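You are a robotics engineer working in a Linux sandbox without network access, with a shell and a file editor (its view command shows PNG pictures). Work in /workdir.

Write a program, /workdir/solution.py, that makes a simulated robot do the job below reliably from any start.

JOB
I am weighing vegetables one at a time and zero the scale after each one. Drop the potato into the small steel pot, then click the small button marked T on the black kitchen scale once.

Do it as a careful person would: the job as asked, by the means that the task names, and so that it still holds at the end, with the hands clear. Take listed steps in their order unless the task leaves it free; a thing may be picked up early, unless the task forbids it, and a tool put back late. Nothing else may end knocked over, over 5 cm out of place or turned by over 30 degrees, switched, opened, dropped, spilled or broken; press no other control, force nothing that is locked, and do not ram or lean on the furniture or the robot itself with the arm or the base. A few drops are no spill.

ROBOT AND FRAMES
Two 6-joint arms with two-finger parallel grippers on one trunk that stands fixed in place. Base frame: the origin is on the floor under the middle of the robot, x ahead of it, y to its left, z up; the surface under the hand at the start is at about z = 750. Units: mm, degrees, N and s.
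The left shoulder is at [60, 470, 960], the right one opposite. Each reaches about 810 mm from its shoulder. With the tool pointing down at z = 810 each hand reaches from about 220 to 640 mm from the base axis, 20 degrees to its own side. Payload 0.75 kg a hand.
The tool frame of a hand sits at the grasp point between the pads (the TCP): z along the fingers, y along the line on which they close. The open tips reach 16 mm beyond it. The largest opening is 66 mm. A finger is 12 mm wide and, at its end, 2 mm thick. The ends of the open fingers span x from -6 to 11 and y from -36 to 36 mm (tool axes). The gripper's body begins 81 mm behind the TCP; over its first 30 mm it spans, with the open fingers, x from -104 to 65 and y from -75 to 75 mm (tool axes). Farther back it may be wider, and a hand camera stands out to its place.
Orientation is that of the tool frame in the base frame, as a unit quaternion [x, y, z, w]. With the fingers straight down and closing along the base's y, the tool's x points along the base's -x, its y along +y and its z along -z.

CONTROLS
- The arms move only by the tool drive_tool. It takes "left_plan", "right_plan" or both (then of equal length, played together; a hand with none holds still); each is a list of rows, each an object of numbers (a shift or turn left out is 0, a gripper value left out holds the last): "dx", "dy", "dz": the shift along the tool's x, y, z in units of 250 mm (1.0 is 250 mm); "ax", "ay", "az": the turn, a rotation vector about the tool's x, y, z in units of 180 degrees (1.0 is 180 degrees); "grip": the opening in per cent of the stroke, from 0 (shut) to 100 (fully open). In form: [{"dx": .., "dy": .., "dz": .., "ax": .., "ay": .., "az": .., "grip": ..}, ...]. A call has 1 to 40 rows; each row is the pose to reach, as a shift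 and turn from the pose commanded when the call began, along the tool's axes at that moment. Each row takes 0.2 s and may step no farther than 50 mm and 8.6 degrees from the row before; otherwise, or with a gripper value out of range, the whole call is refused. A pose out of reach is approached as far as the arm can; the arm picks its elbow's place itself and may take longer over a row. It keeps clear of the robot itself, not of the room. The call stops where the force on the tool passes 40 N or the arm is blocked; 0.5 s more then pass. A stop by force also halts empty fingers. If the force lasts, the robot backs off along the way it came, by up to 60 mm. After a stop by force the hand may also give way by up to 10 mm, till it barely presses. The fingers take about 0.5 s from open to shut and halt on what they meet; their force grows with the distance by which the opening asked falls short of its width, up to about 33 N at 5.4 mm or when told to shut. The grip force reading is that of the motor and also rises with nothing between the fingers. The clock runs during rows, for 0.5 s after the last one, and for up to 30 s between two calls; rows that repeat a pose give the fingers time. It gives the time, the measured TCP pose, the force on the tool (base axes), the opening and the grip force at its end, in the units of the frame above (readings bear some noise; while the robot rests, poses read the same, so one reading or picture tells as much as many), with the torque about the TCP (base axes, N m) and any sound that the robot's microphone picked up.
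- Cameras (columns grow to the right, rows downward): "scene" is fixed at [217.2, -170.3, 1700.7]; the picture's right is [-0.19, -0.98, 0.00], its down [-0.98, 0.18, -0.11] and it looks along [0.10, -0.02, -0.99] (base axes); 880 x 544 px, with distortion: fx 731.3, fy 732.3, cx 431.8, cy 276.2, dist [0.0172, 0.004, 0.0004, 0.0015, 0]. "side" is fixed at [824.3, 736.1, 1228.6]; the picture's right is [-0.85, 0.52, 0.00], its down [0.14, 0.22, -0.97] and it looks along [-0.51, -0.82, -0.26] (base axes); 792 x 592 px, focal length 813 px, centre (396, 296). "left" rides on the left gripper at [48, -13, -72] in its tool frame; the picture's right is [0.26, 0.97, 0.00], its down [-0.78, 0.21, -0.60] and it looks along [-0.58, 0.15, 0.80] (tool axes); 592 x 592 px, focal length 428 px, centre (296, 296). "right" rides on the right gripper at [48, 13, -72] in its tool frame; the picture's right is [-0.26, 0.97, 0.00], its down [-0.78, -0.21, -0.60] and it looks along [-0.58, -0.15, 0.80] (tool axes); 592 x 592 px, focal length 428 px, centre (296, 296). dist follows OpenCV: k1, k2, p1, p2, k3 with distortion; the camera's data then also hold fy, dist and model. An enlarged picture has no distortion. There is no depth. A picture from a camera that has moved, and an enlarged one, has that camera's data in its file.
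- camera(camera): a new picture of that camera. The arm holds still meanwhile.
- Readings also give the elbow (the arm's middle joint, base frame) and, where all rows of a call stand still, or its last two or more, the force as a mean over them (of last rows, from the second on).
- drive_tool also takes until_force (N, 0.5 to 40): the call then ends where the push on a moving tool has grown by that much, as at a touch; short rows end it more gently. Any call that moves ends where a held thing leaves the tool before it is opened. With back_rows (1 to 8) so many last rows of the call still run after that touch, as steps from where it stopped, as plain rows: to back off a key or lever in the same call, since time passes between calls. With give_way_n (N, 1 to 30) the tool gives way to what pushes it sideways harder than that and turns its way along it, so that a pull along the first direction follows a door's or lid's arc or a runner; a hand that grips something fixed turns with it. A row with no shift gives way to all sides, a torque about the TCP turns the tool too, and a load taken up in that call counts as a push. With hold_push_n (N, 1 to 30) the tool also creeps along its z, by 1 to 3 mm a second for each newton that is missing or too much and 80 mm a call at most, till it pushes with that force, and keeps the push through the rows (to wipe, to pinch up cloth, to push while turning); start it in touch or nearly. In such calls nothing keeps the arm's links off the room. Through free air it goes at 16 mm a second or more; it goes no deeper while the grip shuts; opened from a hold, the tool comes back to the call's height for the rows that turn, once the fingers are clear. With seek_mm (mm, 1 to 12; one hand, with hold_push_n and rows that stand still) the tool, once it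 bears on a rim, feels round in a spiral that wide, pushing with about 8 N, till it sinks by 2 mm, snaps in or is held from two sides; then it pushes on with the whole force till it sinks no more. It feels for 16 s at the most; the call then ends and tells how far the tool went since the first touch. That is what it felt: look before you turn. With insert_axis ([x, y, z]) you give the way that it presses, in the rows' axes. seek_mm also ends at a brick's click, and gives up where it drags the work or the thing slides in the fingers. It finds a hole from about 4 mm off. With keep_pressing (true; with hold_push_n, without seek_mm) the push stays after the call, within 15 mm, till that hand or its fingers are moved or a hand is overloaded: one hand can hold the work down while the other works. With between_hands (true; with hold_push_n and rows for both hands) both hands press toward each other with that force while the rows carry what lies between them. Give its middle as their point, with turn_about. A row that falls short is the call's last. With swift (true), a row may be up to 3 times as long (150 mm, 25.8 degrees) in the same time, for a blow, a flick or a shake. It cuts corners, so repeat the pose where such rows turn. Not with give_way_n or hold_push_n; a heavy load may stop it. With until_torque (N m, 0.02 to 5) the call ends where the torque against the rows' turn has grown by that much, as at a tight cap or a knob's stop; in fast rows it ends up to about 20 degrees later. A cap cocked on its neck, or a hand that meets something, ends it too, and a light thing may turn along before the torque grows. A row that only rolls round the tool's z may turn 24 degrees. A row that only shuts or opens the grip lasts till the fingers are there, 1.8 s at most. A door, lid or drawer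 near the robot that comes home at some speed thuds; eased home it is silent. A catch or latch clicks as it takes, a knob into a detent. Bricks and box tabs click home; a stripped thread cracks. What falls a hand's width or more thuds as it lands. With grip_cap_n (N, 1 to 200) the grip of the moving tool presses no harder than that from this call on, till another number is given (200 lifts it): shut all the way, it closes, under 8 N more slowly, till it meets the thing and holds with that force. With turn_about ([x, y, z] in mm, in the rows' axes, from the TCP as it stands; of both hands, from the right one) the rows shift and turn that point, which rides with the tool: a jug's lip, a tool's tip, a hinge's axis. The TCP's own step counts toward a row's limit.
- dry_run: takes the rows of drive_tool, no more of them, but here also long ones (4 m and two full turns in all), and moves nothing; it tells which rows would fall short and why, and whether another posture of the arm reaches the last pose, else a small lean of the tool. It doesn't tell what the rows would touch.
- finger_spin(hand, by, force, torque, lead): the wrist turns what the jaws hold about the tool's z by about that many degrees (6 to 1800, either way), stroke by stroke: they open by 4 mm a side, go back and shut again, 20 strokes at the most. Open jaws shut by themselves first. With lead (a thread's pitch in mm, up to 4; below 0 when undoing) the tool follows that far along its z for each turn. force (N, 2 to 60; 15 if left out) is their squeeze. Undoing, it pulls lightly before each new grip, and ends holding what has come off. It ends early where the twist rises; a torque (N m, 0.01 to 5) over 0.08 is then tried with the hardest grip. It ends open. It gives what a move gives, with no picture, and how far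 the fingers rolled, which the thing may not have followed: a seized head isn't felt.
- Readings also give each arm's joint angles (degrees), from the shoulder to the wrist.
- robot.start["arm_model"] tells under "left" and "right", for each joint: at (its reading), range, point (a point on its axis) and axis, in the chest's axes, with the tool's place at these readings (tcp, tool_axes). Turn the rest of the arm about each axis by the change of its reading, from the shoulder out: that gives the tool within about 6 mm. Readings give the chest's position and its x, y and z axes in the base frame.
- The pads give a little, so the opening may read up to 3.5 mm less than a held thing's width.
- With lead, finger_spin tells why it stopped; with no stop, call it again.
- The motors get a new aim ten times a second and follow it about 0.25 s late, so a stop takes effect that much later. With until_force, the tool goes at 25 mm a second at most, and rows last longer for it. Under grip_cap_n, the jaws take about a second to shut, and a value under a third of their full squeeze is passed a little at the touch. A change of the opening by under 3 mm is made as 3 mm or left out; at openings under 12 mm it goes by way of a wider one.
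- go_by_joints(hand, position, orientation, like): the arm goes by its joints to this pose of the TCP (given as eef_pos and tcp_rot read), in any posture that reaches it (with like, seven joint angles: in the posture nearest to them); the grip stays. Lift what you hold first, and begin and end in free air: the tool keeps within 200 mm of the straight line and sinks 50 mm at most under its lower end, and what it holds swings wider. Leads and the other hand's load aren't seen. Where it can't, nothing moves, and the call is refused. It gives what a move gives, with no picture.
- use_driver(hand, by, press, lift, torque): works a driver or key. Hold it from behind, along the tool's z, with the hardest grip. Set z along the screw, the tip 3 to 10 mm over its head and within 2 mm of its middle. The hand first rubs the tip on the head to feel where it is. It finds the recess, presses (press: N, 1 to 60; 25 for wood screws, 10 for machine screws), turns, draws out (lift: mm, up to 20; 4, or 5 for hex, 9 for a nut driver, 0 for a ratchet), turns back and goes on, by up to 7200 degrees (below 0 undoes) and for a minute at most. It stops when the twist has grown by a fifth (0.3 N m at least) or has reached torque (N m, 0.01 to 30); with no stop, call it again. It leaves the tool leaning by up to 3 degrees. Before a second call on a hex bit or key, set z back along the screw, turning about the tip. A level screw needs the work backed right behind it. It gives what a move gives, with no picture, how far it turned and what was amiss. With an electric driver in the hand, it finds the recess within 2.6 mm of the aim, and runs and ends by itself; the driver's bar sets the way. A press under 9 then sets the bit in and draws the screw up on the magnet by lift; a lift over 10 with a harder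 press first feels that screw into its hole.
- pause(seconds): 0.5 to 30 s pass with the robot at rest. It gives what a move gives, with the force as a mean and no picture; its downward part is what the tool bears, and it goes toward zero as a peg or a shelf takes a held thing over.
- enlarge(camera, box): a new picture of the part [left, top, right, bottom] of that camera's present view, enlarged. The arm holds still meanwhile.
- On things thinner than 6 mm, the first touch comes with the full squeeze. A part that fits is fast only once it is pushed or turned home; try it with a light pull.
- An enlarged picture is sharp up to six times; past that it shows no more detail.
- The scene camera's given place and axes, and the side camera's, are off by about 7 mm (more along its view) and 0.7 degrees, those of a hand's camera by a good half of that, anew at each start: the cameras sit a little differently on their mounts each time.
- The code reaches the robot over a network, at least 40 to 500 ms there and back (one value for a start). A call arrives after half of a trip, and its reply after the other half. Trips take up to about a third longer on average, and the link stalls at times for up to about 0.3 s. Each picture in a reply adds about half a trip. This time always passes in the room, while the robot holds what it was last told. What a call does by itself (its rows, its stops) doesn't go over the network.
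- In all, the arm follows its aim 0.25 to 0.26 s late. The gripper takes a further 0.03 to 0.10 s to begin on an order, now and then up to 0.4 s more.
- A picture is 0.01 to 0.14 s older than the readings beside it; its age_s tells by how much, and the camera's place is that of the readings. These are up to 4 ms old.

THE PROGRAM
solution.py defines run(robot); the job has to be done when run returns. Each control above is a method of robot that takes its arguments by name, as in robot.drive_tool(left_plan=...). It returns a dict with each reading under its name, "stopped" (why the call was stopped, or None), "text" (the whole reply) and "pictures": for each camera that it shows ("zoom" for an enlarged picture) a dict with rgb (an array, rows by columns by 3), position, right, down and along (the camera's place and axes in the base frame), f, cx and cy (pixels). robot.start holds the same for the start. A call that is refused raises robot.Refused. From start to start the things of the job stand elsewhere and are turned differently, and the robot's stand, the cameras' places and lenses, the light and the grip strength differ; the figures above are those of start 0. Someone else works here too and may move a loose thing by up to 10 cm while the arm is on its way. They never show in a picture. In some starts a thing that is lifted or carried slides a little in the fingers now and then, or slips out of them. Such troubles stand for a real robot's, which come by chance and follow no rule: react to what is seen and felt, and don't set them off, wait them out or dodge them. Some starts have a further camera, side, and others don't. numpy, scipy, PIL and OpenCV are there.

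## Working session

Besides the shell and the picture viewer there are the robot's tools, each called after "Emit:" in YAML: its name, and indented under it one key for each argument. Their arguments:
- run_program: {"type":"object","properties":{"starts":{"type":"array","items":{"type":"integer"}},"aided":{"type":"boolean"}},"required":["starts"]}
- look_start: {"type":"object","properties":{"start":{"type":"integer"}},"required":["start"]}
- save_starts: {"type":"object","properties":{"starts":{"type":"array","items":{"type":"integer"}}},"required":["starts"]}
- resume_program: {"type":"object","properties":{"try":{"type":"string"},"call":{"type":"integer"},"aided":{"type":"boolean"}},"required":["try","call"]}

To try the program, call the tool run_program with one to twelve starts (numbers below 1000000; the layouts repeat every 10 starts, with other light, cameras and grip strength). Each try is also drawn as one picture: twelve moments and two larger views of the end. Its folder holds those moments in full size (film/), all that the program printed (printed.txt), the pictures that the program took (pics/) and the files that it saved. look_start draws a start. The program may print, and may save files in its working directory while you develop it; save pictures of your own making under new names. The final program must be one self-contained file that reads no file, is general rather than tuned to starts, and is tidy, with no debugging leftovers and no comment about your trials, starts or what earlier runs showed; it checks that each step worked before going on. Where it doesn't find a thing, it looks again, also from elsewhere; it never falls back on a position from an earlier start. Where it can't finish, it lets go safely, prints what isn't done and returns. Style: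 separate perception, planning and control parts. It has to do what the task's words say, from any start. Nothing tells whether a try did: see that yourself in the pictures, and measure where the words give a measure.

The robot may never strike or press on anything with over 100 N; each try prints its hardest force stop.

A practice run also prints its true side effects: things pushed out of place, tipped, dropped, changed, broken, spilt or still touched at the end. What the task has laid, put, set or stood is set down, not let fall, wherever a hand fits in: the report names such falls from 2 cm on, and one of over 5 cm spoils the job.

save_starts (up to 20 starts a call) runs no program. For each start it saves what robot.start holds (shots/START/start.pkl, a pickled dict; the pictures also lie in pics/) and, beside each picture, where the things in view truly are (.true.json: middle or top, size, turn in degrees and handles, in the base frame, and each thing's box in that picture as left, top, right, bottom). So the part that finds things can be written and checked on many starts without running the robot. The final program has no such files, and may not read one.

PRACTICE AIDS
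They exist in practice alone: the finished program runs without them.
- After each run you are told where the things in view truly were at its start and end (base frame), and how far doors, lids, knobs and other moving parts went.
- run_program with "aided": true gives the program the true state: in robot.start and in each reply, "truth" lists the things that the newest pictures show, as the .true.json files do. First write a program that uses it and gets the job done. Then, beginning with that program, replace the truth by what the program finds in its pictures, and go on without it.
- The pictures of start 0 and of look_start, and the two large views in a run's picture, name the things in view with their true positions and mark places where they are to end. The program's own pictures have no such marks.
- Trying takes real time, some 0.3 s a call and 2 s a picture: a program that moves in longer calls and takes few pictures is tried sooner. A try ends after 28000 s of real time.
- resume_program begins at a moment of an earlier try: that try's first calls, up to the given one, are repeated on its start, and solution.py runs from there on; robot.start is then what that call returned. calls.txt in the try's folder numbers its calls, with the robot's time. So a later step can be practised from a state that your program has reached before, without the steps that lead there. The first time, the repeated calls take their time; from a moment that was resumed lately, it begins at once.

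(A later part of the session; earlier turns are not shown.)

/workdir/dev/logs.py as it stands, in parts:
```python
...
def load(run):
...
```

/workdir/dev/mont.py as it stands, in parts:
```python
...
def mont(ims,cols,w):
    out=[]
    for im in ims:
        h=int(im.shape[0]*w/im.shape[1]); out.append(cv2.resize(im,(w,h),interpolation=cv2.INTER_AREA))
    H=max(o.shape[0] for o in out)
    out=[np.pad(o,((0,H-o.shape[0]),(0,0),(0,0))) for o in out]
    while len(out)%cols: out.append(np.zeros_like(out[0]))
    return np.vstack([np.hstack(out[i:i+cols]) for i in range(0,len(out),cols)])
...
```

```bash
cd /workdir; cat dev/p3_control.py; cat dev/p4_job.py; cat dev/rec.py
```

```text
# ======================================================================================
# Control: moving an arm and taking pictures
# ======================================================================================

# A joint starts to move only once its aim leads it by this much, because of friction.
JOINT_PLAY = np.array([0.12, 0.9, 0.45, 0.08, 0.23, 0.2])
RESTING_LEAD = np.array([0.0, 0.45, 0.0, 0.0, 0.0, 0.0])
ROW_SHIFT, ROW_TURN, CALL_ROWS = 25.0, 4.5, 32
GENTLE_ROW_SHIFT = 10.0
GRIP_FORCE = 20.0


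class Arm:
    """One arm: its readings, its moves with the joints' play made up for, and its camera."""

    def __init__(self, robot, hand):
        self.robot, self.hand = robot, hand
        self.model = ArmModel(robot.start, hand)
        self.readings = robot.start
        self.lead = RESTING_LEAD
        self.camera_shift, self.camera_trust = np.zeros(3), 0.35

    @property
    def pose(self):
        return Pose(np.array(self.readings[f"{self.hand}_eef_pos"]),
                    Rotation.from_quat(self.readings[f"{self.hand}_tcp_rot"]).as_matrix())

    @property
    def joints(self):
        read = np.array(self.readings[f"{self.hand}_joint angles"])[self.model.moving]
        solved = self.model.solve(self.pose, read)
        return read if solved is None else solved

    @property
    def opening(self):
        return self.readings[f"{self.hand}_opening"]

    def hulls(self):
        """Convex bodies that hold the hand and the arm's links."""
        cube = lattice(*[(-1, 1)] * 3).reshape(-1, 3)
        boxes = [self.pose.place((low + high) / 2 + cube * ((high - low) / 2 + 8))
                 for low, high in np.array(HAND_BOXES)]
        fingers = [self.pose.place(finger_points(side, self.opening, (0, 56, 90))) for side in (-1, 1)]
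        knots = [self.pose.backed(WRIST_BACK).position, self.readings[f"{self.hand}_elbow"], self.model.shoulder]
        return boxes + fingers + [np.vstack([first + 40 * cube, second + 40 * cube])
                                  for first, second in zip(knots, knots[1:])]

    def look(self):
        """The hand camera's view, placed by the fingers whenever they show better than before."""
        view = View(self.robot.camera(camera=self.hand)["pictures"][self.hand])
        if self.opening > FULL_OPENING - 1 and self.camera_trust < 0.95:
            shift, trust = find_camera_shift(view, self.pose)
            if trust > self.camera_trust:
                self.camera_shift, self.camera_trust = shift, trust
        return without_fingers(view.moved(self.pose.rotation @ self.camera_shift), self.pose, self.opening)

    def set_opening(self, opening):
        """Open or shut the jaws, with a grip that is firm but not full."""
        if abs(self.opening - opening) > 2.5:
            rows = [{"grip": float(min(100 * opening / FULL_OPENING, 100))}] * 3
            self.readings = self.robot.drive_tool(**{f"{self.hand}_plan": rows}, grip_cap_n=GRIP_FORCE)

    def follow(self, way):
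        """Drive along (pose, rough joints) pairs, a row for each; False if it was stopped."""
        first = joints = self.joints
        aim, lead, rows = self.model.forward(joints + self.lead)[0], self.lead, []
        travel = np.zeros(6)
        for pose, rough in way:
            following = self.model.solve(pose, rough)
            if following is None:
                raise Setback(f"the {self.hand} arm's way leaves its reach")
            lead = np.clip(lead + np.clip(6 * (following - joints), -JOINT_PLAY, JOINT_PLAY), -JOINT_PLAY, JOINT_PLAY)
            joints, travel = following, np.maximum(travel, np.abs(following - first))
            target = self.model.forward(joints + lead)[0]
            twist = turn_between(aim.rotation, target.rotation) @ aim.rotation
            values = np.r_[aim.local(target.position) / 250, twist / 180]
            rows.append(dict(zip(("dx", "dy", "dz", "ax", "ay", "az"), map(float, values))))

        self.readings = self.robot.drive_tool(**{f"{self.hand}_plan": rows + rows[-1:]})
        if self.readings["stopped"]:
            self.lead = RESTING_LEAD
            return False
        sliding = (np.abs(lead) >= JOINT_PLAY) & (np.abs(self.joints - first) > 0.1)
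        self.lead = np.where(sliding, lead, np.clip(lead + joints - self.joints, -JOINT_PLAY, JOINT_PLAY))
        return True

    def move(self, goal, row_shift=ROW_SHIFT, tolerance=8.0):
        """Go straight to a pose, with up to two corrections to come within tolerance."""
        for _ in range(3):
            rows = np.inf
            while rows > CALL_ROWS:
                rows = self.rows_to(goal, row_shift)
                shares = np.linspace(0, 1, rows + 1)[1:CALL_ROWS + 1]
                if not self.follow(self.model.line(self.joints, goal, shares)):
                    raise Setback(f"the {self.hand} arm was stopped on its way")
            if np.linalg.norm(self.pose.position - goal.position) < tolerance:
                return
        if np.linalg.norm(self.pose.position - goal.position) > tolerance + 8:
            raise Setback(f"the {self.hand} arm did not get to its goal")

    def rows_to(self, goal, row_shift):
        turns = [pose.rotation for pose, _ in self.model.line(self.joints, goal, np.linspace(0, 1, 9))]
        turning = 8 * max(np.linalg.norm(turn_between(*pair)) for pair in zip(turns, turns[1:]))
        distance = np.linalg.norm(goal.position - self.pose.position)
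        return int(np.ceil(max(distance / row_shift, turning / ROW_TURN, 2)))

    def tap(self, depth):
        """Aim depth straight down and come back at once; the soft joints bound the push.

        Tells whether a click was heard.
        """
        start, joints = self.pose, self.joints
        depths = np.r_[np.linspace(0, depth, int(depth / 4) + 1)[1:], depth, depth / 2, 0, -8]
        self.follow((start.shifted(-down * UP), joints) for down in depths)
        return "click" in str(self.readings.get("heard", ""))


# ======================================================================================
# The job
# ======================================================================================

ATTEMPTS = 10
SAME_PLACE = 15.0
HELD_WIDTHS = (30.0, 62.0)
PRESS_CLEARANCE = 12.0
PRESS_OVERTRAVELS = (11.0, 16.0, 23.0, 31.0)

# Where a hand waits and looks from, as (x, y, z, yaw); the first ones leave the scene camera's view free.
PARKING = {"left": (330, 380, 1050, -35), "right": (330, -380, 1050, 35)}
LOOKOUTS = (("right", PARKING["right"]), ("left", PARKING["left"]),
            ("right", (280, -130, 1070, 10)), ("left", (300, 120, 1050, -20)),
            ("right", (450, -300, 1030, 100)), ("left", (480, 220, 1030, -110)),
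            ("right", (300, -200, 1070, -50)))


def upright(x, y, z, yaw):
    return Pose(np.array([x, y, z], float), turn(yaw * UP) @ FINGERS_DOWN)


class Job:
    def __init__(self, robot):
        self.robot = robot
        self.arms = {hand: Arm(robot, hand) for hand in ("left", "right")}
        self.world = World()
        self.scene_shift = np.zeros(3)
        self.sighting = None
        self.grasp = None
        self.presses = 0
        self.dropped = self.clicked = False

    # ---- getting about ---------------------------------------------------------------

    def withdraw(self, arm):
        """Draw the hand back along its fingers till it is above the pot."""
        if arm.pose.position[2] < HOVER_Z - 12:
            arm.move(hover_over(arm.pose), 1.5 * GENTLE_ROW_SHIFT)

    def travel(self, arm, goal):
        self.withdraw(arm)
        for stop in plan_route(self.world, arm.model, arm.joints, goal):
            arm.move(stop)

    def park(self, arm):
        parking = upright(*PARKING[arm.hand])
        if np.linalg.norm(arm.pose.position - parking.position) > 20:
            self.travel(arm, parking)
        if not self.holds(arm):
            arm.set_opening(FULL_OPENING)

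    def close_in(self, arm, plan, look, distances):
        """Near a planned pose by stages, looking and planning anew at each; gives that pose."""
        def planned():
            goal, _ = plan()
            if goal is None:
                raise Setback(f"the {arm.hand} hand has no room or reach for its next step")
            return goal

        goal, stage = planned(), 0
        for _ in range(len(distances) + 7):
            if stage == 0:
                self.travel(arm, hover_over(goal))
            else:
                arm.move(goal.backed(distances[stage - 1]), GENTLE_ROW_SHIFT, tolerance=4.0)
            look(stage)
            goal = planned()
            stage = stage + 1 if lined_up(arm.pose, goal) else 0
            if stage > len(distances):
                return goal
        raise Setback(f"the {arm.hand} hand could not line up with its goal")

    # ---- keeping track of things -----------------------------------------------------

    def scene_view(self):
        view = View(self.robot.camera(camera="scene")["pictures"]["scene"]).moved(self.scene_shift)
        for arm in self.arms.values():
            for hull in arm.hulls():
                view = view.without_hull(hull)
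        return view

    def align(self, shift):
        """Shift all that is known, and the scene camera, into agreement with the hand's camera."""
        shift = shift * [1, 1, 0]
        self.world.shift(shift)
        self.scene_shift = self.scene_shift + shift

    def survey(self):
        """Stand back and find everything anew; what the scene camera misses, the hands look for."""
        for arm in self.arms.values():
            self.park(arm)
        want_potato = not self.dropped and not any(map(self.holds, self.arms.values()))
        found = World()

        def complete():
            potato_known = found.potato is not None or found.potato_in_pot or not want_potato
            return potato_known and found.pot is not None and (found.scale is not None or self.clicked)

        recognise(self.scene_view(), found, want_potato)
        for count, (hand, place) in enumerate(LOOKOUTS):
            if complete() and (found.mill is not None or count > 1):
                break
            arm = self.arms[hand]
            self.travel(arm, upright(*place))
            recognise(arm.look(), found, want_potato)
            self.park(arm)
        if not complete():
            raise Setback("the potato, the pot or the scale is nowhere to be seen")

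        self.world = found
        if self.sighting is not None and found.potato and gap(self.sighting, found.potato.position) < 50:
            self.align(self.sighting - found.potato.position)
        self.sighting = None

    def track_pot(self, view):
        """Update the pot from a view if it shows there; tells whether it does."""
        pot = find_pot(view, self.world.pot, 130)
        if pot is not None:
            self.world.pot = pot
        return pot is not None

    def check_pot_from_above(self):
        """Follow the pot with the scene camera, for when the hand's own camera can't."""
        view = self.scene_view()
        pot = find_pot(view, self.world.pot, 130)
        if pot is None and view.sees(self.world.pot + LIP_OUTLINE[:, :3]).mean() > 0.5:
            raise Setback("the pot is no longer where it was")
        if pot is not None and gap(pot, self.world.pot) > SAME_PLACE:
            self.world.pot = pot

    # ---- the potato ------------------------------------------------------------------

    def holds(self, arm):
        return self.grasp is not None and HELD_WIDTHS[0] < arm.opening < HELD_WIDTHS[1]

    def check_hold(self, arm):
        if not self.holds(arm):
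            self.grasp = None
            raise Setback("the potato is not in the fingers")

    def pick_up(self, arm):
        def look(stage):
            expected = self.world.potato.position
            seen = find_potato(arm.look(), self.world.resting_z)
            if seen is None:
                raise Setback("the potato is not under the hand")
            if gap(seen.position, expected) > SAME_PLACE:
                self.sighting = seen.position
                raise Setback("the potato is off its expected place")
            self.align(seen.position - expected)
            resting = self.world.resting_z(seen.position)
            height = np.clip(seen.position[2], resting - 3, resting + 4)
            self.world.potato = Pose(np.r_[seen.position[:2], height], seen.rotation)
            if stage == 1:
                self.check_pot_from_above()

        grasp = self.close_in(arm, lambda: plan_grasp(self.world, arm.model, arm.pose), look, (75, 34, 0))
        if np.linalg.norm(arm.pose.position - grasp.position) > 5:
            arm.move(grasp, GENTLE_ROW_SHIFT, tolerance=4.0)
        self.grasp = arm.pose
        arm.set_opening(0)
        if not self.holds(arm):
            arm.set_opening(FULL_OPENING)
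            self.grasp = None
            raise Setback("the fingers missed the potato")
        self.withdraw(arm)
        self.check_hold(arm)

    def set_down(self, arm):
        """Put the held potato back on the table, within the right hand's reach."""
        goal, _ = plan_set_down(self.world, arm.model, arm.pose, self.grasp, self.arms["right"].model.shoulder)
        goal = goal or self.grasp
        self.travel(arm, hover_over(goal))
        self.check_hold(arm)
        arm.move(goal.backed(20), GENTLE_ROW_SHIFT)
        arm.move(goal, GENTLE_ROW_SHIFT / 2, tolerance=5.0)
        arm.set_opening(FULL_OPENING)
        self.grasp = None
        self.withdraw(arm)

    def drop_in_pot(self, arm):
        def opening():
            return float(np.clip(arm.opening + 8, 56, FULL_OPENING))

        def look(_):
            self.check_hold(arm)
            before = self.world.pot
            if not self.track_pot(arm.look()):
                raise Setback("the pot is not under the hand")
            if gap(before, self.world.pot) < SAME_PLACE:
                seen, self.world.pot = self.world.pot, before
                self.align(seen - before)
                self.world.pot = seen

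        goal = self.close_in(arm, lambda: plan_release(self.world, arm.model, arm.pose, opening()), look, (72,))
        arm.move(goal, GENTLE_ROW_SHIFT, tolerance=6.0)
        self.check_hold(arm)
        arm.set_opening(opening())
        self.grasp = None
        self.withdraw(arm)
        arm.set_opening(FULL_OPENING)
        view = arm.look()
        if not (self.track_pot(view) and shows_potato_in_pot(view, self.world.pot)):
            raise Setback("the potato does not show in the pot")
        self.dropped = True

    def fetching_arm(self):
        """The right arm, which also reaches the pot, unless the left one has a far better grasp."""
        costs = {hand: plan_grasp(self.world, arm.model, arm.pose)[1] for hand, arm in self.arms.items()}
        if min(costs.values()) == np.inf:
            raise Setback("neither hand has room to grasp the potato")
        return self.arms["right" if costs["right"] < costs["left"] + 8 else "left"]

    def bring_potato(self):
        self.survey()
        if self.world.potato_in_pot:
            self.dropped = True
            return
        arm = next(filter(self.holds, self.arms.values()), None)
        if arm is None:
            arm = self.fetching_arm()
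            self.pick_up(arm)
        if arm.hand == "left":
            self.set_down(arm)
        else:
            self.drop_in_pot(arm)

    # ---- the button ------------------------------------------------------------------

    def track_scale(self, view, span, yaw_span):
        """Update the scale from a view of its T button; tells whether the button shows."""
        scale = find_scale(view.without_hull(pot_hull(self.world.pot)), self.world.scale, span, yaw_span)
        if scale is not None:
            self.world.scale = scale
        return scale is not None

    def read_display(self, arm):
        """Whether the display shows zero, read from over the button or from aside; None if unreadable."""
        for yaw in (None, 35, 85):
            if yaw is not None:
                self.travel(arm, upright(*self.world.scale.place([-110, -50, 190]), self.world.scale.yaw + yaw))
            view = arm.look()
            self.track_pot(view)
            if self.track_scale(view, 30, 6):
                zero = display_reads_zero(view.without_hull(pot_hull(self.world.pot)), self.world.scale)
                if zero is not None:
                    return zero
        return None

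    def click_button(self):
        arm = self.arms["right"]

        def look(stage):
            view = arm.look()
            pot_shows = self.track_pot(view)
            if not self.track_scale(view, *((110, 24) if stage == 0 else (15, 3))):
                raise Setback("the T button is not under the hand")
            if stage < 2 and not pot_shows:
                self.check_pot_from_above()
            if stage == 0:
                arm.set_opening(0)

        goal = self.close_in(arm, lambda: plan_press(self.world, arm.model, arm.pose, PRESS_CLEARANCE), look, (62, 28))
        arm.move(goal, GENTLE_ROW_SHIFT, tolerance=2.5)
        depth = arm.pose.position[2] - goal.position[2] + PRESS_CLEARANCE + PRESS_OVERTRAVELS[self.presses]
        self.presses += 1
        self.clicked = arm.tap(depth)
        self.withdraw(arm)
        arm.set_opening(FULL_OPENING)
        zero = self.read_display(arm)
        if self.clicked and zero is False:
            print("The T button clicked, but the display does not show zero.")
        self.clicked = self.clicked or zero is True
        if not self.clicked:
            raise Setback("the T button did not click")

    # ---- the whole -------------------------------------------------------------------

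    def work(self):
        for _ in range(ATTEMPTS):
            try:
                if self.dropped:
                    self.survey()
                else:
                    self.bring_potato()
                if self.dropped:
                    self.click_button()
            except (Setback, self.robot.Refused) as setback:
                print(f"Looking again: {setback}.")
            if self.clicked or self.presses == len(PRESS_OVERTRAVELS):
                return

    def finish(self):
        """Set down what is still held and clear the hands away."""
        for arm in self.arms.values():
            for step in (self.set_down, self.park) if self.holds(arm) else (self.park,):
                try:
                    step(arm)
                except (Setback, self.robot.Refused) as setback:
                    print(f"While clearing away: {setback}.")


def run(robot):
    job = Job(robot)
    job.work()
    job.finish()
    if not job.dropped:
        print("Not done: the potato is not in the pot, so the T button was left alone.")
    elif not job.clicked:
        print("Not done: the potato is in the pot, but the T button is not clicked.")
    else:
        print("Done: the potato is in the pot and the T button was clicked once.")


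# ---- development recorder
import pickle as _pk, time as _tm, traceback as _tb
_run = run
class _Rec:
    def __init__(s, r):
        s.r = r; s.start = r.start; s.Refused = r.Refused; s.log = [("start", {}, r.start)]
    def __getattr__(s, n):
        def f(**kw):
            rep = getattr(s.r, n)(**kw)
            keep = {k: v for k, v in rep.items() if k != "text"}
            s.log.append((n, kw, keep))
            if n == "drive_tool":
                h = "left" if "left_plan" in kw else "right"
                print(f"  [{len(s.log)-1}] t={rep['time_s']} {h} rows={len(kw[h+'_plan'])} pos={rep[h+'_eef_pos']} F={rep[h+'_wrist_force']} open={rep[h+'_opening']} heard={rep.get('heard')} stop={rep['stopped']}")
            else:
                print(f"  [{len(s.log)-1}] {n} {kw}")
            return rep
        return f
def _wrap(name, show):
    g = globals()[name]
    def f(*a, **k):
        t = _tm.process_time(); r = g(*a, **k); print(f"    {name}: {show(r)} ({_tm.process_time()-t:.1f}s)"); return r
    globals()[name] = f
def _sp(p):
    if p is None: return None
    if isinstance(p, Pose): return f"{np.round(p.position,1)} yaw {p.yaw:.1f}"
    return np.round(p, 1)
def _st(r):
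    p, c = r
    return None if p is None else f"{np.round(p.position,1)} yaw {(p.yaw+360)%360-180:.0f} lean {lean_of(p.rotation):.0f} roll {np.degrees(np.arcsin(p.rotation[2,1])):.0f} cost {c:.1f}"
for _n in ("find_pot", "find_scale", "find_scale_case", "find_potato", "find_mill"): _wrap(_n, _sp)
for _n in ("plan_grasp", "plan_release", "plan_press", "plan_set_down"): _wrap(_n, _st)
for _n in ("shows_potato_in_pot", "display_reads_zero"): _wrap(_n, str)
_wrap("find_camera_shift", lambda r: (np.round(r[0], 1), round(r[1], 2)))
_wrap("plan_route", len)
_mv = Arm.move
def _move(s, goal, *a, **k):
    _mv(s, goal, *a, **k); print("    err", np.round(s.pose.position - goal.position, 1), np.round(turn_between(goal.rotation, s.pose.rotation), 1))
Arm.move = _move
def run(robot):
    r = _Rec(robot)
    try: _run(r)
    except Exception: _tb.print_exc(); raise
    finally: _pk.dump(r.log, open("rec.pkl", "wb"))
```

```bash
cd /workdir; cat runs/006_start20/printed.txt | cut -c1-200 | head -150; ls runs/006_start20 runs/006_start20/pics | head -80
```

```text
    plan_route: 1 (0.0s)
  [1] t=3.8 left rows=16 pos=[331.3, 382.1, 1050.0] F=[14.1, -5.6, 3.9] open=66.1 heard=None stop=None
    err [1.3 2.1 0. ] [-1.4  0.2  0.2]
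    plan_route: 1 (0.0s)
  [2] t=6.2 right rows=9 pos=[329.7, -379.8, 1052.1] F=[13.7, 5.4, 7.2] open=66.1 heard=None stop=None
    err [-0.3  0.2  2.1] [ 0.5  0.  -0.1]
  [3] camera {'camera': 'scene'}
    find_pot: [ 432.5 -163.6  853.3] (0.2s)
    find_scale_case: [ 414.7 -165.9  768.4] yaw -0.3 (0.5s)
    find_mill: None (0.0s)
    shows_potato_in_pot: False (0.0s)
    find_potato: [400.8 -27.1 771.9] yaw 26.8 (0.0s)
    plan_route: 1 (0.0s)
  [4] t=8.3 right rows=3 pos=[329.2, -381.0, 1048.9] F=[3.8, 0.2, 4.1] open=66.1 heard=None stop=None
    err [-0.8 -1.  -1.1] [-0.2 -0.1  0. ]
  [5] camera {'camera': 'right'}
    find_camera_shift: (array([0.6, 2.6, 5.7]), 0.77) (0.1s)
    find_pot: [ 453.5 -164.   850.5] (0.2s)
    find_mill: None (0.0s)
    plan_route: 1 (0.0s)
  [6] t=9.9 left rows=3 pos=[328.9, 380.4, 1050.6] F=[13.3, -3.0, 5.6] open=66.1 heard=None stop=None
    err [-1.1  0.4  0.6] [-0.2 -0.2  0.1]
  [7] camera {'camera': 'left'}
    find_camera_shift: (array([3.9, 2.1, 9.1]), 0.84) (0.1s)
    find_pot: None (0.2s)
    find_mill: None (0.0s)
    plan_grasp: [403.8 -23.8 773.2] yaw 45 lean 20 roll -5 cost 4.6 (0.0s)
    plan_grasp: [395.8 -27.1 778.4] yaw -161 lean 15 roll 13 cost 7.7 (0.2s)
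    plan_grasp: [395.8 -27.1 778.4] yaw -161 lean 15 roll 13 cost 7.7 (0.2s)
    plan_route: 1 (0.0s)
  [8] t=17.9 right rows=33 pos=[362.8, -53.6, 936.0] F=[-11.2, -20.9, -4.2] open=66.1 heard=None stop=None
  [9] t=19.7 right rows=6 pos=[368.3, -1.9, 920.8] F=[-14.5, -28.7, -5.6] open=66.1 heard=None stop=None
    err [1.6 0.8 0.8] [-0.3  0.3 -0.3]
  [10] camera {'camera': 'right'}
    find_camera_shift: (array([1.7, 4. , 5.8]), 0.8) (0.1s)
    find_potato: [403.4 -24.7 771.4] yaw 25.5 (0.0s)
    plan_grasp: [398.4 -24.7 777.8] yaw -163 lean 15 roll 12 cost 6.2 (0.1s)
  [11] t=22.4 right rows=9 pos=[382.6, -12.1, 848.2] F=[2.2, 4.1, 6.2] open=66.1 heard=None stop=None
    err [-0.9  0.1 -2.1] [-0.1  0.   0.3]
  [12] camera {'camera': 'right'}
    find_camera_shift: (array([1.5, 4.2, 5.2]), 0.73) (0.1s)
    find_potato: [404.8 -26.4 771. ] yaw 26.0 (0.0s)
  [13] camera {'camera': 'scene'}
    find_pot: [ 436.5 -162.7  854.8] (0.1s)
    plan_grasp: [399.8 -26.4 777.4] yaw -162 lean 15 roll 13 cost 6.4 (0.1s)
  [14] t=24.8 right rows=6 pos=[393.2, -21.7, 809.1] F=[-0.6, -1.3, 4.4] open=66.1 heard=None stop=None
    err [ 0.1 -1.  -1.2] [ 0.1  0.1 -0. ]
  [15] camera {'camera': 'right'}
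    find_camera_shift: (array([3.9, 6.2, 1.3]), 0.48) (0.1s)
    find_potato: [406.2 -27.6 770.4] yaw 27.2 (0.0s)
    plan_grasp: [401.2 -27.6 776.9] yaw -161 lean 15 roll 13 cost 6.8 (0.1s)
  [16] t=26.8 right rows=5 pos=[400.3, -28.8, 777.0] F=[-1.7, -1.8, 5.3] open=66.1 heard=None stop=None
    err [-0.9 -1.2  0.1] [-0.2  0.2 -0.3]
  [17] camera {'camera': 'right'}
    find_camera_shift: (array([ 9.2, 11. , -6. ]), 0.39) (0.1s)
    find_potato: [407.5 -28.7 769.8] yaw 29.0 (0.0s)
    plan_grasp: [402.5 -28.8 776.5] yaw -159 lean 15 roll 13 cost 7.2 (0.1s)
  [18] t=29.1 right rows=3 pos=[401.8, -28.2, 777.0] F=[-2.9, -3.0, 6.5] open=50.2 heard=None stop=None
  [19] t=31.9 right rows=11 pos=[372.4, -4.3, 913.9] F=[-6.8, -14.1, -7.5] open=50.2 heard=None stop=None
    err [ 0.7 -0.8 -6.1] [-0.3  0.4 -0.1]
    plan_release: [ 435.6 -166.4  833.3] yaw -161 lean 0 roll 0 cost 2.5 (0.4s)
    plan_route: 1 (0.0s)
  [20] t=34.5 right rows=8 pos=[433.3, -164.9, 917.2] F=[17.8, 15.0, -1.1] open=50.2 heard=None stop=None
    err [-2.3  1.5 -2.8] [-0.1  0.7 -0.2]
  [21] camera {'camera': 'right'}
    find_pot: None (0.2s)
Looking again: the pot is not under the hand.
    plan_route: 1 (0.0s)
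  [22] t=42.0 right rows=33 pos=[342.2, -353.5, 1034.7] F=[13.8, 5.8, 2.5] open=50.2 heard=None stop=None
  [23] t=43.8 right rows=6 pos=[330.1, -380.4, 1050.3] F=[14.9, 5.5, 2.2] open=50.2 heard=None stop=None
    err [ 0.1 -0.4  0.3] [ 0.4 -0.   0. ]
  [24] camera {'camera': 'scene'}
    find_pot: [ 439.2 -165.2  853.6] (0.2s)
    find_scale_case: [ 421.4 -167.5  768.3] yaw -0.2 (0.5s)
    find_mill: None (0.0s)
    plan_route: 1 (0.0s)
  [25] t=45.8 right rows=3 pos=[329.1, -380.4, 1050.2] F=[1.1, -0.4, -2.4] open=50.2 heard=None stop=None
    err [-0.9 -0.4  0.2] [-0.4  0.   0. ]
  [26] camera {'camera': 'right'}
    find_pot: None (0.2s)
    find_mill: None (0.0s)
    plan_route: 1 (0.0s)
  [27] t=47.3 left rows=3 pos=[327.6, 380.0, 1049.1] F=[-11.9, 3.5, -8.3] open=66.1 heard=None stop=None
    err [-2.4  0.  -0.9] [ 0.1  0.1 -0. ]
  [28] camera {'camera': 'left'}
    find_camera_shift: (array([3.8, 2.1, 9. ]), 0.89) (0.1s)
    find_pot: None (0.2s)
    find_mill: None (0.0s)
    plan_release: [ 442.3 -163.   833.6] yaw 35 lean 0 roll 0 cost 1.6 (0.1s)
    plan_route: 1 (0.0s)
  [29] t=51.0 right rows=13 pos=[444.4, -162.7, 918.7] F=[-16.3, -13.2, -3.8] open=50.2 heard=None stop=None
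    err [ 2.1  0.3 -1.3] [-0.5 -0.   0.1]
  [30] camera {'camera': 'right'}
    find_pot: [ 421.1 -165.2  854.4] (0.2s)
    plan_release: [ 424.2 -163.   834.4] yaw 35 lean 0 roll 0 cost 1.6 (0.2s)
    plan_route: 1 (0.0s)
  [31] t=52.7 right rows=3 pos=[423.9, -162.9, 913.1] F=[18.1, 14.4, -1.6] open=50.2 heard=None stop=None
    err [-0.3  0.1 -6.9] [-0.6  0.7  0. ]
  [32] camera {'camera': 'right'}
    find_pot: [ 427.6 -156.   856.2] (0.2s)
    plan_release: [ 430.7 -153.8  836.2] yaw 35 lean 0 roll 0 cost 1.6 (0.2s)
    plan_route: 1 (0.0s)
  [33] t=54.4 right rows=3 pos=[432.2, -153.9, 925.6] F=[-15.8, -13.2, -3.5] open=50.2 heard=None stop=None
    err [ 1.5 -0.1  5.6] [ 0.5 -0.4 -0.1]
  [34] camera {'camera': 'right'}
    find_pot: [ 427.5 -155.3  855.5] (0.2s)
    plan_release: [ 430.6 -153.1  835.5] yaw 35 lean 0 roll 0 cost 1.6 (0.2s)
  [35] t=56.0 right rows=3 pos=[429.7, -153.1, 908.0] F=[1.9, 1.2, 5.6] open=50.2 heard=None stop=None
    err [-0.9 -0.   0.5] [ 0.3 -0.1  0.2]
  [36] camera {'camera': 'right'}
    find_pot: None (0.2s)
Looking again: the pot is not under the hand.
    plan_route: 1 (0.0s)
  [37] t=59.7 right rows=13 pos=[327.8, -377.5, 1048.9] F=[13.1, 5.7, 1.3] open=50.2 heard=None stop=None
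    err [-2.2  2.5 -1.1] [ 0.5  0.  -0.1]
  [38] camera {'camera': 'scene'}
    find_pot: [ 445.6 -155.2  853.5] (0.2s)
    find_scale_case: [ 427.8 -157.5  768.3] yaw -0.2 (0.5s)
    find_mill: None (0.0s)
    plan_route: 1 (0.0s)
  [39] t=61.8 right rows=3 pos=[329.9, -381.4, 1051.0] F=[-10.4, -2.7, -9.2] open=50.2 heard=None stop=None
    err [-0.1 -1.4  1. ] [ 0.1  0.  -0.1]
  [40] camera {'camera': 'right'}
    find_pot: None (0.2s)
    find_mill: None (0.0s)
    plan_route: 1 (0.0s)
  [41] t=63.2 left rows=3 pos=[328.7, 379.8, 1050.2] F=[-10.5, 0.9, -7.2] open=66.1 heard=None stop=None
    err [-1.3 -0.2  0.2] [ 0.1 -0.  -0. ]
  [42] camera {'camera': 'left'}
    find_camera_shift: (array([3.8, 1.9, 9.1]), 0.86) (0.1s)
    find_pot: None (0.2s)
    find_mill: None (0.0s)
    plan_release: [ 448.7 -153.   833.5] yaw 35 lean 0 roll 0 cost 1.6 (0.2s)
    plan_route: 1 (0.0s)
  [43] t=67.1 right rows=13 pos=[450.7, -154.5, 918.8] F=[-15.6, -14.0, -4.4] open=50.2 heard=None stop=None
    err [ 2.  -1.5 -1.2] [-0.5 -0.  -0.1]
  [44] camera {'camera': 'right'}
    find_pot: None (0.2s)
Looking again: the pot is not under the hand.
    plan_route: 1 (0.0s)
  [45] t=70.6 right rows=13 pos=[329.1, -381.5, 1051.1] F=[13.5, 5.6, 3.2] open=50.2 heard=None stop=None
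    err [-0.9 -1.5  1.1] [ 0.1 -0.1  0. ]
  [46] camera {'camera': 'scene'}
    find_pot: [ 445.6 -155.2  853.6] (0.2s)
    find_scale_case: [ 427.7 -157.5  768.4] yaw -0.3 (0.5s)
    find_mill: None (0.0s)
    plan_route: 1 (0.0s)
  [47] t=72.6 right rows=3 pos=[330.3, -379.5, 1050.0] F=[-3.8, -2.0, 1.1] open=50.2 heard=None stop=None
    err [0.3 0.5 0. ] [ 0.5 -0.3  0.2]
  [48] camera {'camera': 'right'}
runs/006_start20:
calls.txt
film
film.png
pics
printed.txt
rec.pkl
solution.py

runs/006_start20/pics:
000_left.json
000_left.png
000_right.json
000_right.png
000_scene.json
000_scene.png
000_side.json
000_side.png
004_scene.json
004_scene.png
006_right.json
006_right.png
008_left.json
008_left.png
012_right.json
012_right.png
014_right.json
014_right.png
015_scene.json
015_scene.png
017_right.json
017_right.png
019_right.json
019_right.png
025_right.json
025_right.png
029_scene.json
029_scene.png
031_right.json
031_right.png
033_left.json
033_left.png
036_right.json
036_right.png
038_right.json
038_right.png
040_right.json
040_right.png
043_right.json
043_right.png
045_scene.json
045_scene.png
047_right.json
047_right.png
049_left.json
049_left.png
052_right.json
052_right.png
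054_scene.json
054_scene.png
056_right.json
056_right.png
058_left.json
058_left.png
061_right.json
061_right.png
063_scene.json
063_scene.png
065_right.json
065_right.png
067_left.json
067_left.png
070_right.json
070_right.png
072_scene.json
072_scene.png
074_right.json
074_right.png
076_left.json
076_left.png
```

```bash
cd /workdir; cat runs/006_start21/printed.txt | cut -c1-200; echo; cat runs/006_start25/printed.txt | cut -c1-200 | head -60; sed -n 288,300p dev/p1_perception.py
```

```text
    plan_route: 1 (0.0s)
  [1] t=3.8 left rows=15 pos=[328.9, 383.4, 1052.9] F=[10.6, -4.4, 5.4] open=66.0 heard=None stop=None
    err [-1.1  3.4  2.9] [-1.3 -0.2 -0. ]
    plan_route: 1 (0.0s)
  [2] t=6.4 right rows=9 pos=[328.7, -379.3, 1052.1] F=[12.7, 4.9, 4.6] open=66.0 heard=None stop=None
    err [-1.3  0.7  2.1] [ 0.1 -0.6  0.2]
  [3] camera {'camera': 'scene'}
    find_pot: [ 380.  -126.4  848. ] (0.2s)
    find_scale_case: [ 365.8 -125.9  767.3] yaw 0.7 (0.5s)
    find_mill: [ 570.1 -165.2] (0.0s)
    shows_potato_in_pot: False (0.0s)
    find_potato: [270.8  24.1 771.9] yaw 25.6 (0.0s)
    plan_grasp: [274.4  25.8 773.6] yaw 26 lean 5 roll 0 cost 1.2 (0.0s)
    plan_grasp: [274.4  25.8 773.6] yaw 26 lean 5 roll 0 cost 0.6 (0.0s)
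    plan_grasp: [274.4  25.8 773.6] yaw 26 lean 5 roll 0 cost 0.6 (0.0s)
    plan_route: 1 (0.0s)
  [4] t=12.4 right rows=19 pos=[291.7, 28.7, 911.5] F=[-12.6, -27.9, -5.4] open=66.0 heard=None stop=None
  [5] t=13.8 right rows=3 pos=[286.1, 28.6, 913.4] F=[16.2, 29.6, 1.1] open=66.0 heard=None stop=None
    err [-0.3 -1.6 -6.6] [-0.8  0.6 -0.1]
  [6] camera {'camera': 'right'}
    find_camera_shift: (array([ 1.7, -2.1,  1.3]), 0.89) (0.1s)
    find_potato: [271.4  35.6 772.1] yaw 20.8 (0.0s)
    plan_grasp: [275.1  36.9 773.8] yaw 21 lean 5 roll 2 cost 0.2 (0.0s)
  [7] t=16.8 right rows=8 pos=[283.3, 39.3, 855.7] F=[2.8, 4.9, 5.6] open=66.0 heard=None stop=None
  [8] t=18.2 right rows=3 pos=[280.1, 36.5, 847.8] F=[2.0, 3.8, 5.1] open=66.0 heard=None stop=None
    err [-1.6 -0.4 -0.7] [-0.1 -0.2  0. ]
  [9] camera {'camera': 'right'}
    find_camera_shift: (array([ 1.3, -2. ,  1.6]), 0.89) (0.1s)
    find_potato: [274.1  36.5 772. ] yaw 22.8 (0.0s)
  [10] camera {'camera': 'scene'}
    find_pot: [ 383.5 -114.   848. ] (0.1s)
    plan_grasp: [277.8  38.  773.7] yaw 23 lean 5 roll 2 cost 0.1 (0.0s)
  [11] t=21.5 right rows=6 pos=[280.0, 37.4, 809.2] F=[1.7, 4.8, 5.0] open=66.0 heard=None stop=None
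    err [-0.7 -0.6  1.6] [-0.1 -0.1 -0.2]
  [12] camera {'camera': 'right'}
    find_camera_shift: (array([ 1.5, -2.1,  1.3]), 0.95) (0.1s)
    find_potato: [276.2  37.8 772. ] yaw 24.7 (0.0s)
    plan_grasp: [279.8  39.4 773.6] yaw 25 lean 5 roll 2 cost 0.1 (0.0s)
  [13] t=23.9 right rows=5 pos=[278.1, 40.0, 772.6] F=[-5.0, -9.6, 4.2] open=66.0 heard=None stop=None
    err [-1.7  0.6 -1. ] [-0.1  0.6  0.6]
  [14] camera {'camera': 'right'}
    find_potato: [277.8  38.8 772. ] yaw 27.2 (0.0s)
    plan_grasp: [281.4  40.5 773.7] yaw 27 lean 5 roll 2 cost 0.1 (0.0s)
  [15] t=26.4 right rows=3 pos=[279.0, 40.9, 771.8] F=[3.8, 7.8, 6.3] open=47.9 heard=None stop=None
  [16] t=29.4 right rows=11 pos=[291.9, 41.2, 911.2] F=[-0.9, -1.6, -7.3] open=47.9 heard=None stop=None
  [17] t=31.0 right rows=3 pos=[294.3, 40.7, 920.2] F=[8.4, 18.6, -1.4] open=47.9 heard=None stop=None
    err [1.8 0.1 0.2] [-0.2  0.1  0.3]
    plan_release: [ 389.9 -109.2  828. ] yaw 41 lean 0 roll 0 cost 2.3 (0.4s)
    plan_route: 1 (0.0s)
  [18] t=34.0 right rows=9 pos=[387.0, -112.6, 916.4] F=[16.3, 17.4, -1.0] open=47.9 heard=None stop=None
    err [-2.9 -3.4 -3.6] [ 0.2  0.8 -0.1]
  [19] camera {'camera': 'right'}
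    find_pot: [ 382.5 -115.4  848.1] (0.1s)
    plan_release: [ 385.4 -113.   828.1] yaw 40 lean 0 roll 0 cost 1.4 (0.1s)
  [20] t=36.1 right rows=3 pos=[386.0, -111.0, 905.7] F=[1.1, -0.1, 4.7] open=47.9 heard=None stop=None
  [21] t=37.6 right rows=3 pos=[386.6, -111.8, 900.3] F=[1.7, 2.4, 4.0] open=47.9 heard=None stop=None
    err [1.2 1.2 0.2] [-0.1 -0.1 -0. ]
  [22] camera {'camera': 'right'}
    find_pot: [ 383.2 -115.7  847.9] (0.1s)
    plan_release: [ 386.1 -113.2  827.9] yaw 40 lean 0 roll 0 cost 1.4 (0.1s)
  [23] t=40.9 right rows=9 pos=[385.4, -113.7, 828.9] F=[1.2, 2.3, 4.5] open=47.9 heard=None stop=None
    err [-0.7 -0.5  1. ] [0.1 0.  0.1]
  [24] t=42.5 right rows=3 pos=[385.6, -114.5, 827.7] F=[3.3, 3.5, 4.8] open=55.8 heard=None stop=None
  [25] t=44.9 right rows=8 pos=[387.2, -113.6, 918.3] F=[-1.1, 0.2, -9.6] open=55.8 heard=None stop=None
    err [ 1.3  1.2 -1.7] [-0.4  0.2  0. ]
  [26] t=46.5 right rows=3 pos=[388.0, -113.8, 919.8] F=[4.3, 4.2, -6.3] open=65.8 heard=None stop=None
  [27] camera {'camera': 'right'}
    find_pot: [ 382.4 -115.1  848.1] (0.1s)
    shows_potato_in_pot: True (0.0s)
    plan_press: [ 286.3 -169.4  799.1] yaw 30 lean 10 roll -2 cost 1.5 (0.1s)
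    plan_route: 1 (0.0s)
  [28] t=49.5 right rows=7 pos=[265.0, -176.0, 921.8] F=[8.4, 13.6, -0.6] open=65.8 heard=None stop=None
    err [-1.3  0.7  1.8] [ 0.2 -0.6 -0.1]
  [29] camera {'camera': 'right'}
    find_pot: [ 371.3 -132.2  846.5] (0.1s)
    find_scale: [ 367.6 -126.4  765.6] yaw -4.8 (0.3s)
  [30] t=53.8 right rows=3 pos=[264.2, -176.1, 922.0] F=[4.6, 5.7, -2.9] open=0.8 heard=None stop=None
    plan_press: [ 280.  -173.7  797.7] yaw 23 lean 15 roll 4 cost 5.1 (0.8s)
    plan_route: 1 (0.0s)
  [31] t=56.2 right rows=4 pos=[255.0, -194.0, 921.2] F=[8.1, 12.3, -0.9] open=0.8 heard=None stop=None
    err [0.1 0.7 1.2] [-0.  -0.1 -0.6]
  [32] camera {'camera': 'right'}
    find_pot: None (0.2s)
    find_scale: [ 369.5 -126.9  763.1] yaw -5.2 (0.3s)
  [33] camera {'camera': 'scene'}
    find_pot: [ 383.6 -115.8  846.5] (0.1s)
    plan_press: [ 282.1 -172.2  794.5] yaw 29 lean 5 roll 1 cost 0.7 (0.1s)
    plan_route: 1 (0.0s)
  [34] t=59.6 right rows=4 pos=[274.2, -180.4, 919.2] F=[-8.9, -11.0, -2.3] open=0.8 heard=None stop=None
    err [ 0.5 -1.1 -0.8] [0.3 0.1 0.3]
  [35] camera {'camera': 'right'}
    find_pot: None (0.2s)
    find_scale: [ 367.9 -123.6  764.6] yaw -4.7 (0.3s)
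  [36] camera {'camera': 'scene'}
    find_pot: [ 383.9 -116.4  846.2] (0.1s)
    plan_press: [ 281.  -169.8  796. ] yaw 28 lean 5 roll 1 cost 0.1 (0.0s)
  [37] t=63.7 right rows=8 pos=[275.2, -173.9, 857.4] F=[1.7, 1.2, 6.3] open=0.8 heard=None stop=None
    err [-1.6 -0.6 -0.3] [-0.1  0.1  0.2]
  [38] camera {'camera': 'right'}
    find_pot: None (0.1s)
    find_scale: [ 372.  -125.2  766.2] yaw -5.0 (0.1s)
  [39] camera {'camera': 'scene'}
    find_pot: [ 383.6 -115.8  846.4] (0.1s)
    plan_press: [ 284.9 -171.7  797.9] yaw 28 lean 10 roll 5 cost 0.5 (0.0s)
  [40] t=66.9 right rows=5 pos=[282.3, -174.5, 826.3] F=[2.1, 2.8, 7.1] open=0.8 heard=None stop=None
    err [-0.2  1.4  0.9] [-0.2  0.1 -0.2]
  [41] camera {'camera': 'right'}
    find_pot: None (0.1s)
    find_scale: [ 374.5 -124.4  765.9] yaw -5.3 (0.1s)
    plan_press: [ 286.8 -170.   797.7] yaw 29 lean 10 roll 2 cost 0.6 (0.1s)
  [42] t=69.3 right rows=4 pos=[288.9, -169.1, 797.5] F=[-5.8, -9.3, 5.0] open=0.8 heard=None stop=None
    err [ 2.1  0.9 -0.2] [ 0.1 -0.  -0.1]
  [43] t=72.1 right rows=10 pos=[288.3, -170.4, 804.2] F=[-0.3, -1.6, -9.2] open=0.8 heard=click stop=None
  [44] t=74.8 right rows=9 pos=[272.4, -182.6, 920.4] F=[0.3, -0.6, -9.7] open=0.8 heard=None stop=None
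    err [-0.   0.4  0.4] [ 0.1 -0.2 -0. ]
  [45] t=76.6 right rows=3 pos=[272.3, -181.9, 922.0] F=[1.2, 1.4, -7.7] open=66.0 heard=None stop=None
  [46] camera {'camera': 'right'}
    find_pot: [ 373.6 -130.6  845.5] (0.2s)
    find_scale: [ 366.4 -124.4  768. ] yaw -4.6 (0.2s)
    display_reads_zero: True (0.0s)
    plan_route: 1 (0.0s)
  [47] t=80.4 right rows=11 pos=[329.3, -381.9, 1050.0] F=[-6.9, -1.2, -8.5] open=66.0 heard=None stop=None
    err [-0.7 -1.9  0. ] [ 0.7  0.5 -0.3]
Done: the potato is in the pot and the T button was clicked once.

    plan_route: 1 (0.0s)
  [1] t=3.7 left rows=15 pos=[329.2, 381.8, 1051.0] F=[12.5, -4.7, 5.0] open=65.9 heard=None stop=None
    err [-0.8  1.8  1. ] [-1.  -0.2  0.1]
    plan_route: 1 (0.0s)
  [2] t=6.3 right rows=9 pos=[327.1, -378.2, 1051.9] F=[13.3, 6.0, 6.6] open=65.9 heard=None stop=None
    err [-2.9  1.8  1.9] [ 0.5 -0.3  0.1]
  [3] camera {'camera': 'scene'}
    find_pot: [ 496.6 -167.3  848.6] (0.2s)
    find_scale_case: [ 481.3 -168.4  767. ] yaw -0.5 (0.5s)
    find_mill: None (0.0s)
    shows_potato_in_pot: False (0.0s)
    find_potato: [579.1 -12.8 771.8] yaw 5.8 (0.0s)
    plan_route: 1 (0.0s)
  [4] t=8.7 right rows=3 pos=[331.0, -381.4, 1049.6] F=[-11.1, -3.4, -8.2] open=65.9 heard=None stop=None
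    err [ 1.  -1.4 -0.4] [-0.1 -0.   0.2]
  [5] camera {'camera': 'right'}
    find_camera_shift: (array([ 3.5,  4.6, -4.6]), 0.7) (0.1s)
    find_pot: [ 479.2 -151.   851.2] (0.2s)
    find_mill: [ 688.6 -178. ] (0.0s)
    plan_grasp: None (0.0s)
    plan_grasp: None (0.0s)
Looking again: neither hand has room to grasp the potato.
  [6] camera {'camera': 'scene'}
    find_pot: [ 496.7 -167.3  848.5] (0.2s)
    find_scale_case: [ 481.2 -168.3  767. ] yaw -0.5 (0.5s)
    find_mill: None (0.0s)
    shows_potato_in_pot: False (0.0s)
    find_potato: [579.1 -12.8 771.8] yaw 6.0 (0.0s)
    plan_route: 1 (0.0s)
  [7] t=11.6 right rows=3 pos=[330.9, -380.5, 1050.2] F=[-3.7, -2.1, -7.0] open=65.9 heard=None stop=None
    err [ 0.9 -0.5  0.2] [-0.1  0.1 -0.4]
  [8] camera {'camera': 'right'}
    find_camera_shift: (array([ 3. ,  4.5, -4.4]), 0.75) (0.1s)
    find_pot: [ 480.  -150.5  851. ] (0.2s)
    find_mill: [ 680.8 -177.4] (0.0s)
    plan_grasp: None (0.0s)
    plan_grasp: None (0.0s)
Looking again: neither hand has room to grasp the potato.
  [9] camera {'camera': 'scene'}
    find_pot: [ 496.7 -167.3  848.4] (0.2s)
    find_scale_case: [ 481.2 -168.7  767. ] yaw -0.2 (0.5s)
    find_mill: None (0.0s)
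    shows_potato_in_pot: False (0.0s)
    find_potato: [579.2 -12.7 771.8] yaw 5.6 (0.0s)
    plan_route: 1 (0.0s)
  [10] t=14.6 right rows=3 pos=[329.6, -380.2, 1050.6] F=[14.0, 3.3, 5.6] open=65.9 heard=None stop=None
    err [-0.4 -0.2  0.6] [ 0.1 -0.3  0.3]
  [11] camera {'camera': 'right'}
    find_camera_shift: (array([ 3.3,  4.9, -5.3]), 0.69) (0.1s)
    find_pot: [ 479.9 -150.9  851. ] (0.2s)
    find_mill: [ 679.8 -179.9] (0.0s)
    plan_grasp: None (0.0s)
    plan_grasp: None (0.0s)
Looking again: neither hand has room to grasp the potato.
  [12] camera {'camera': 'scene'}
    find_pot: [ 496.7 -167.3  848.5] (0.2s)
    find_scale_case: [ 481.2 -167.5  767.3] yaw -1.2 (0.5s)
    find_mill: None (0.0s)
    shows_potato_in_pot: False (0.0s)
    find_potato: [579.3 -12.9 771.8] yaw 6.1 (0.0s)
    points, tangents = tool.place(points), tangents @ tool.rotation.T
    light = np.log(view.grey + 30)
    _, normals = edge_normals(view, points, tangents)

    def pixels_for(shift):
        return view.project(points - (shift @ tool.rotation.T)[..., None, :])

    shifts = lattice(*[np.arange(-11.0, 11.1)] * 3).reshape(-1, 3)
    pixels = pixels_for(shifts)
    contrast = sample_pixels(light, pixels + 4 * normals) - sample_pixels(light, pixels - 4 * normals)
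    shift = shifts[np.clip(contrast, -0.4, 0.4).mean(axis=1).argmax()]

    for reach in (8, 5, 3):
```

```bash
cd /workdir; cat dev/mont.py; cat > dev/ev_pot.py <<'E'
import sys, pickle, numpy as np, cv2
sys.path.insert(0,'/workdir/dev'); sys.dont_write_bytecode=True
from prog import *
from mont import mont
log=pickle.load(open(sys.argv[1]+'/rec.pkl','rb'))
ims=[]
for k in map(int,sys.argv[2:]):
    n,kw,rep=log[k]
    ims.append(np.ascontiguousarray(list(rep['pictures'].values())[0]['rgb']))
print(mont.__code__.co_varnames)
m=mont(ims,3,500)
cv2.imwrite('/workdir/dev/v.png',m[...,::-1])
E
python dev/ev_pot.py runs/006_start20 3 21 30 32 36 44
```

```text
import pickle,cv2,numpy as np,sys
def mont(ims,cols,w):
    out=[]
    for im in ims:
        h=int(im.shape[0]*w/im.shape[1]); out.append(cv2.resize(im,(w,h),interpolation=cv2.INTER_AREA))
    H=max(o.shape[0] for o in out)
    out=[np.pad(o,((0,H-o.shape[0]),(0,0),(0,0))) for o in out]
    while len(out)%cols: out.append(np.zeros_like(out[0]))
    return np.vstack([np.hstack(out[i:i+cols]) for i in range(0,len(out),cols)])
if __name__=='__main__':
    for name,rng in (('a',range(0,6)),('b',range(6,12))):
        ims=[]
        for i in rng:
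            s=pickle.load(open(f'shots/{i}/start.pkl','rb'))
            im=s['pictures']['scene']['rgb'][...,::-1].copy()
            cv2.putText(im,str(i),(10,530),0,1.2,(0,255,0),2)
            ims.append(im)
        cv2.imwrite(f'dev/m_{name}.png',mont(ims,2,880))
('ims', 'cols', 'w', 'out', 'im', 'h', 'H', 'o', 'i')
```

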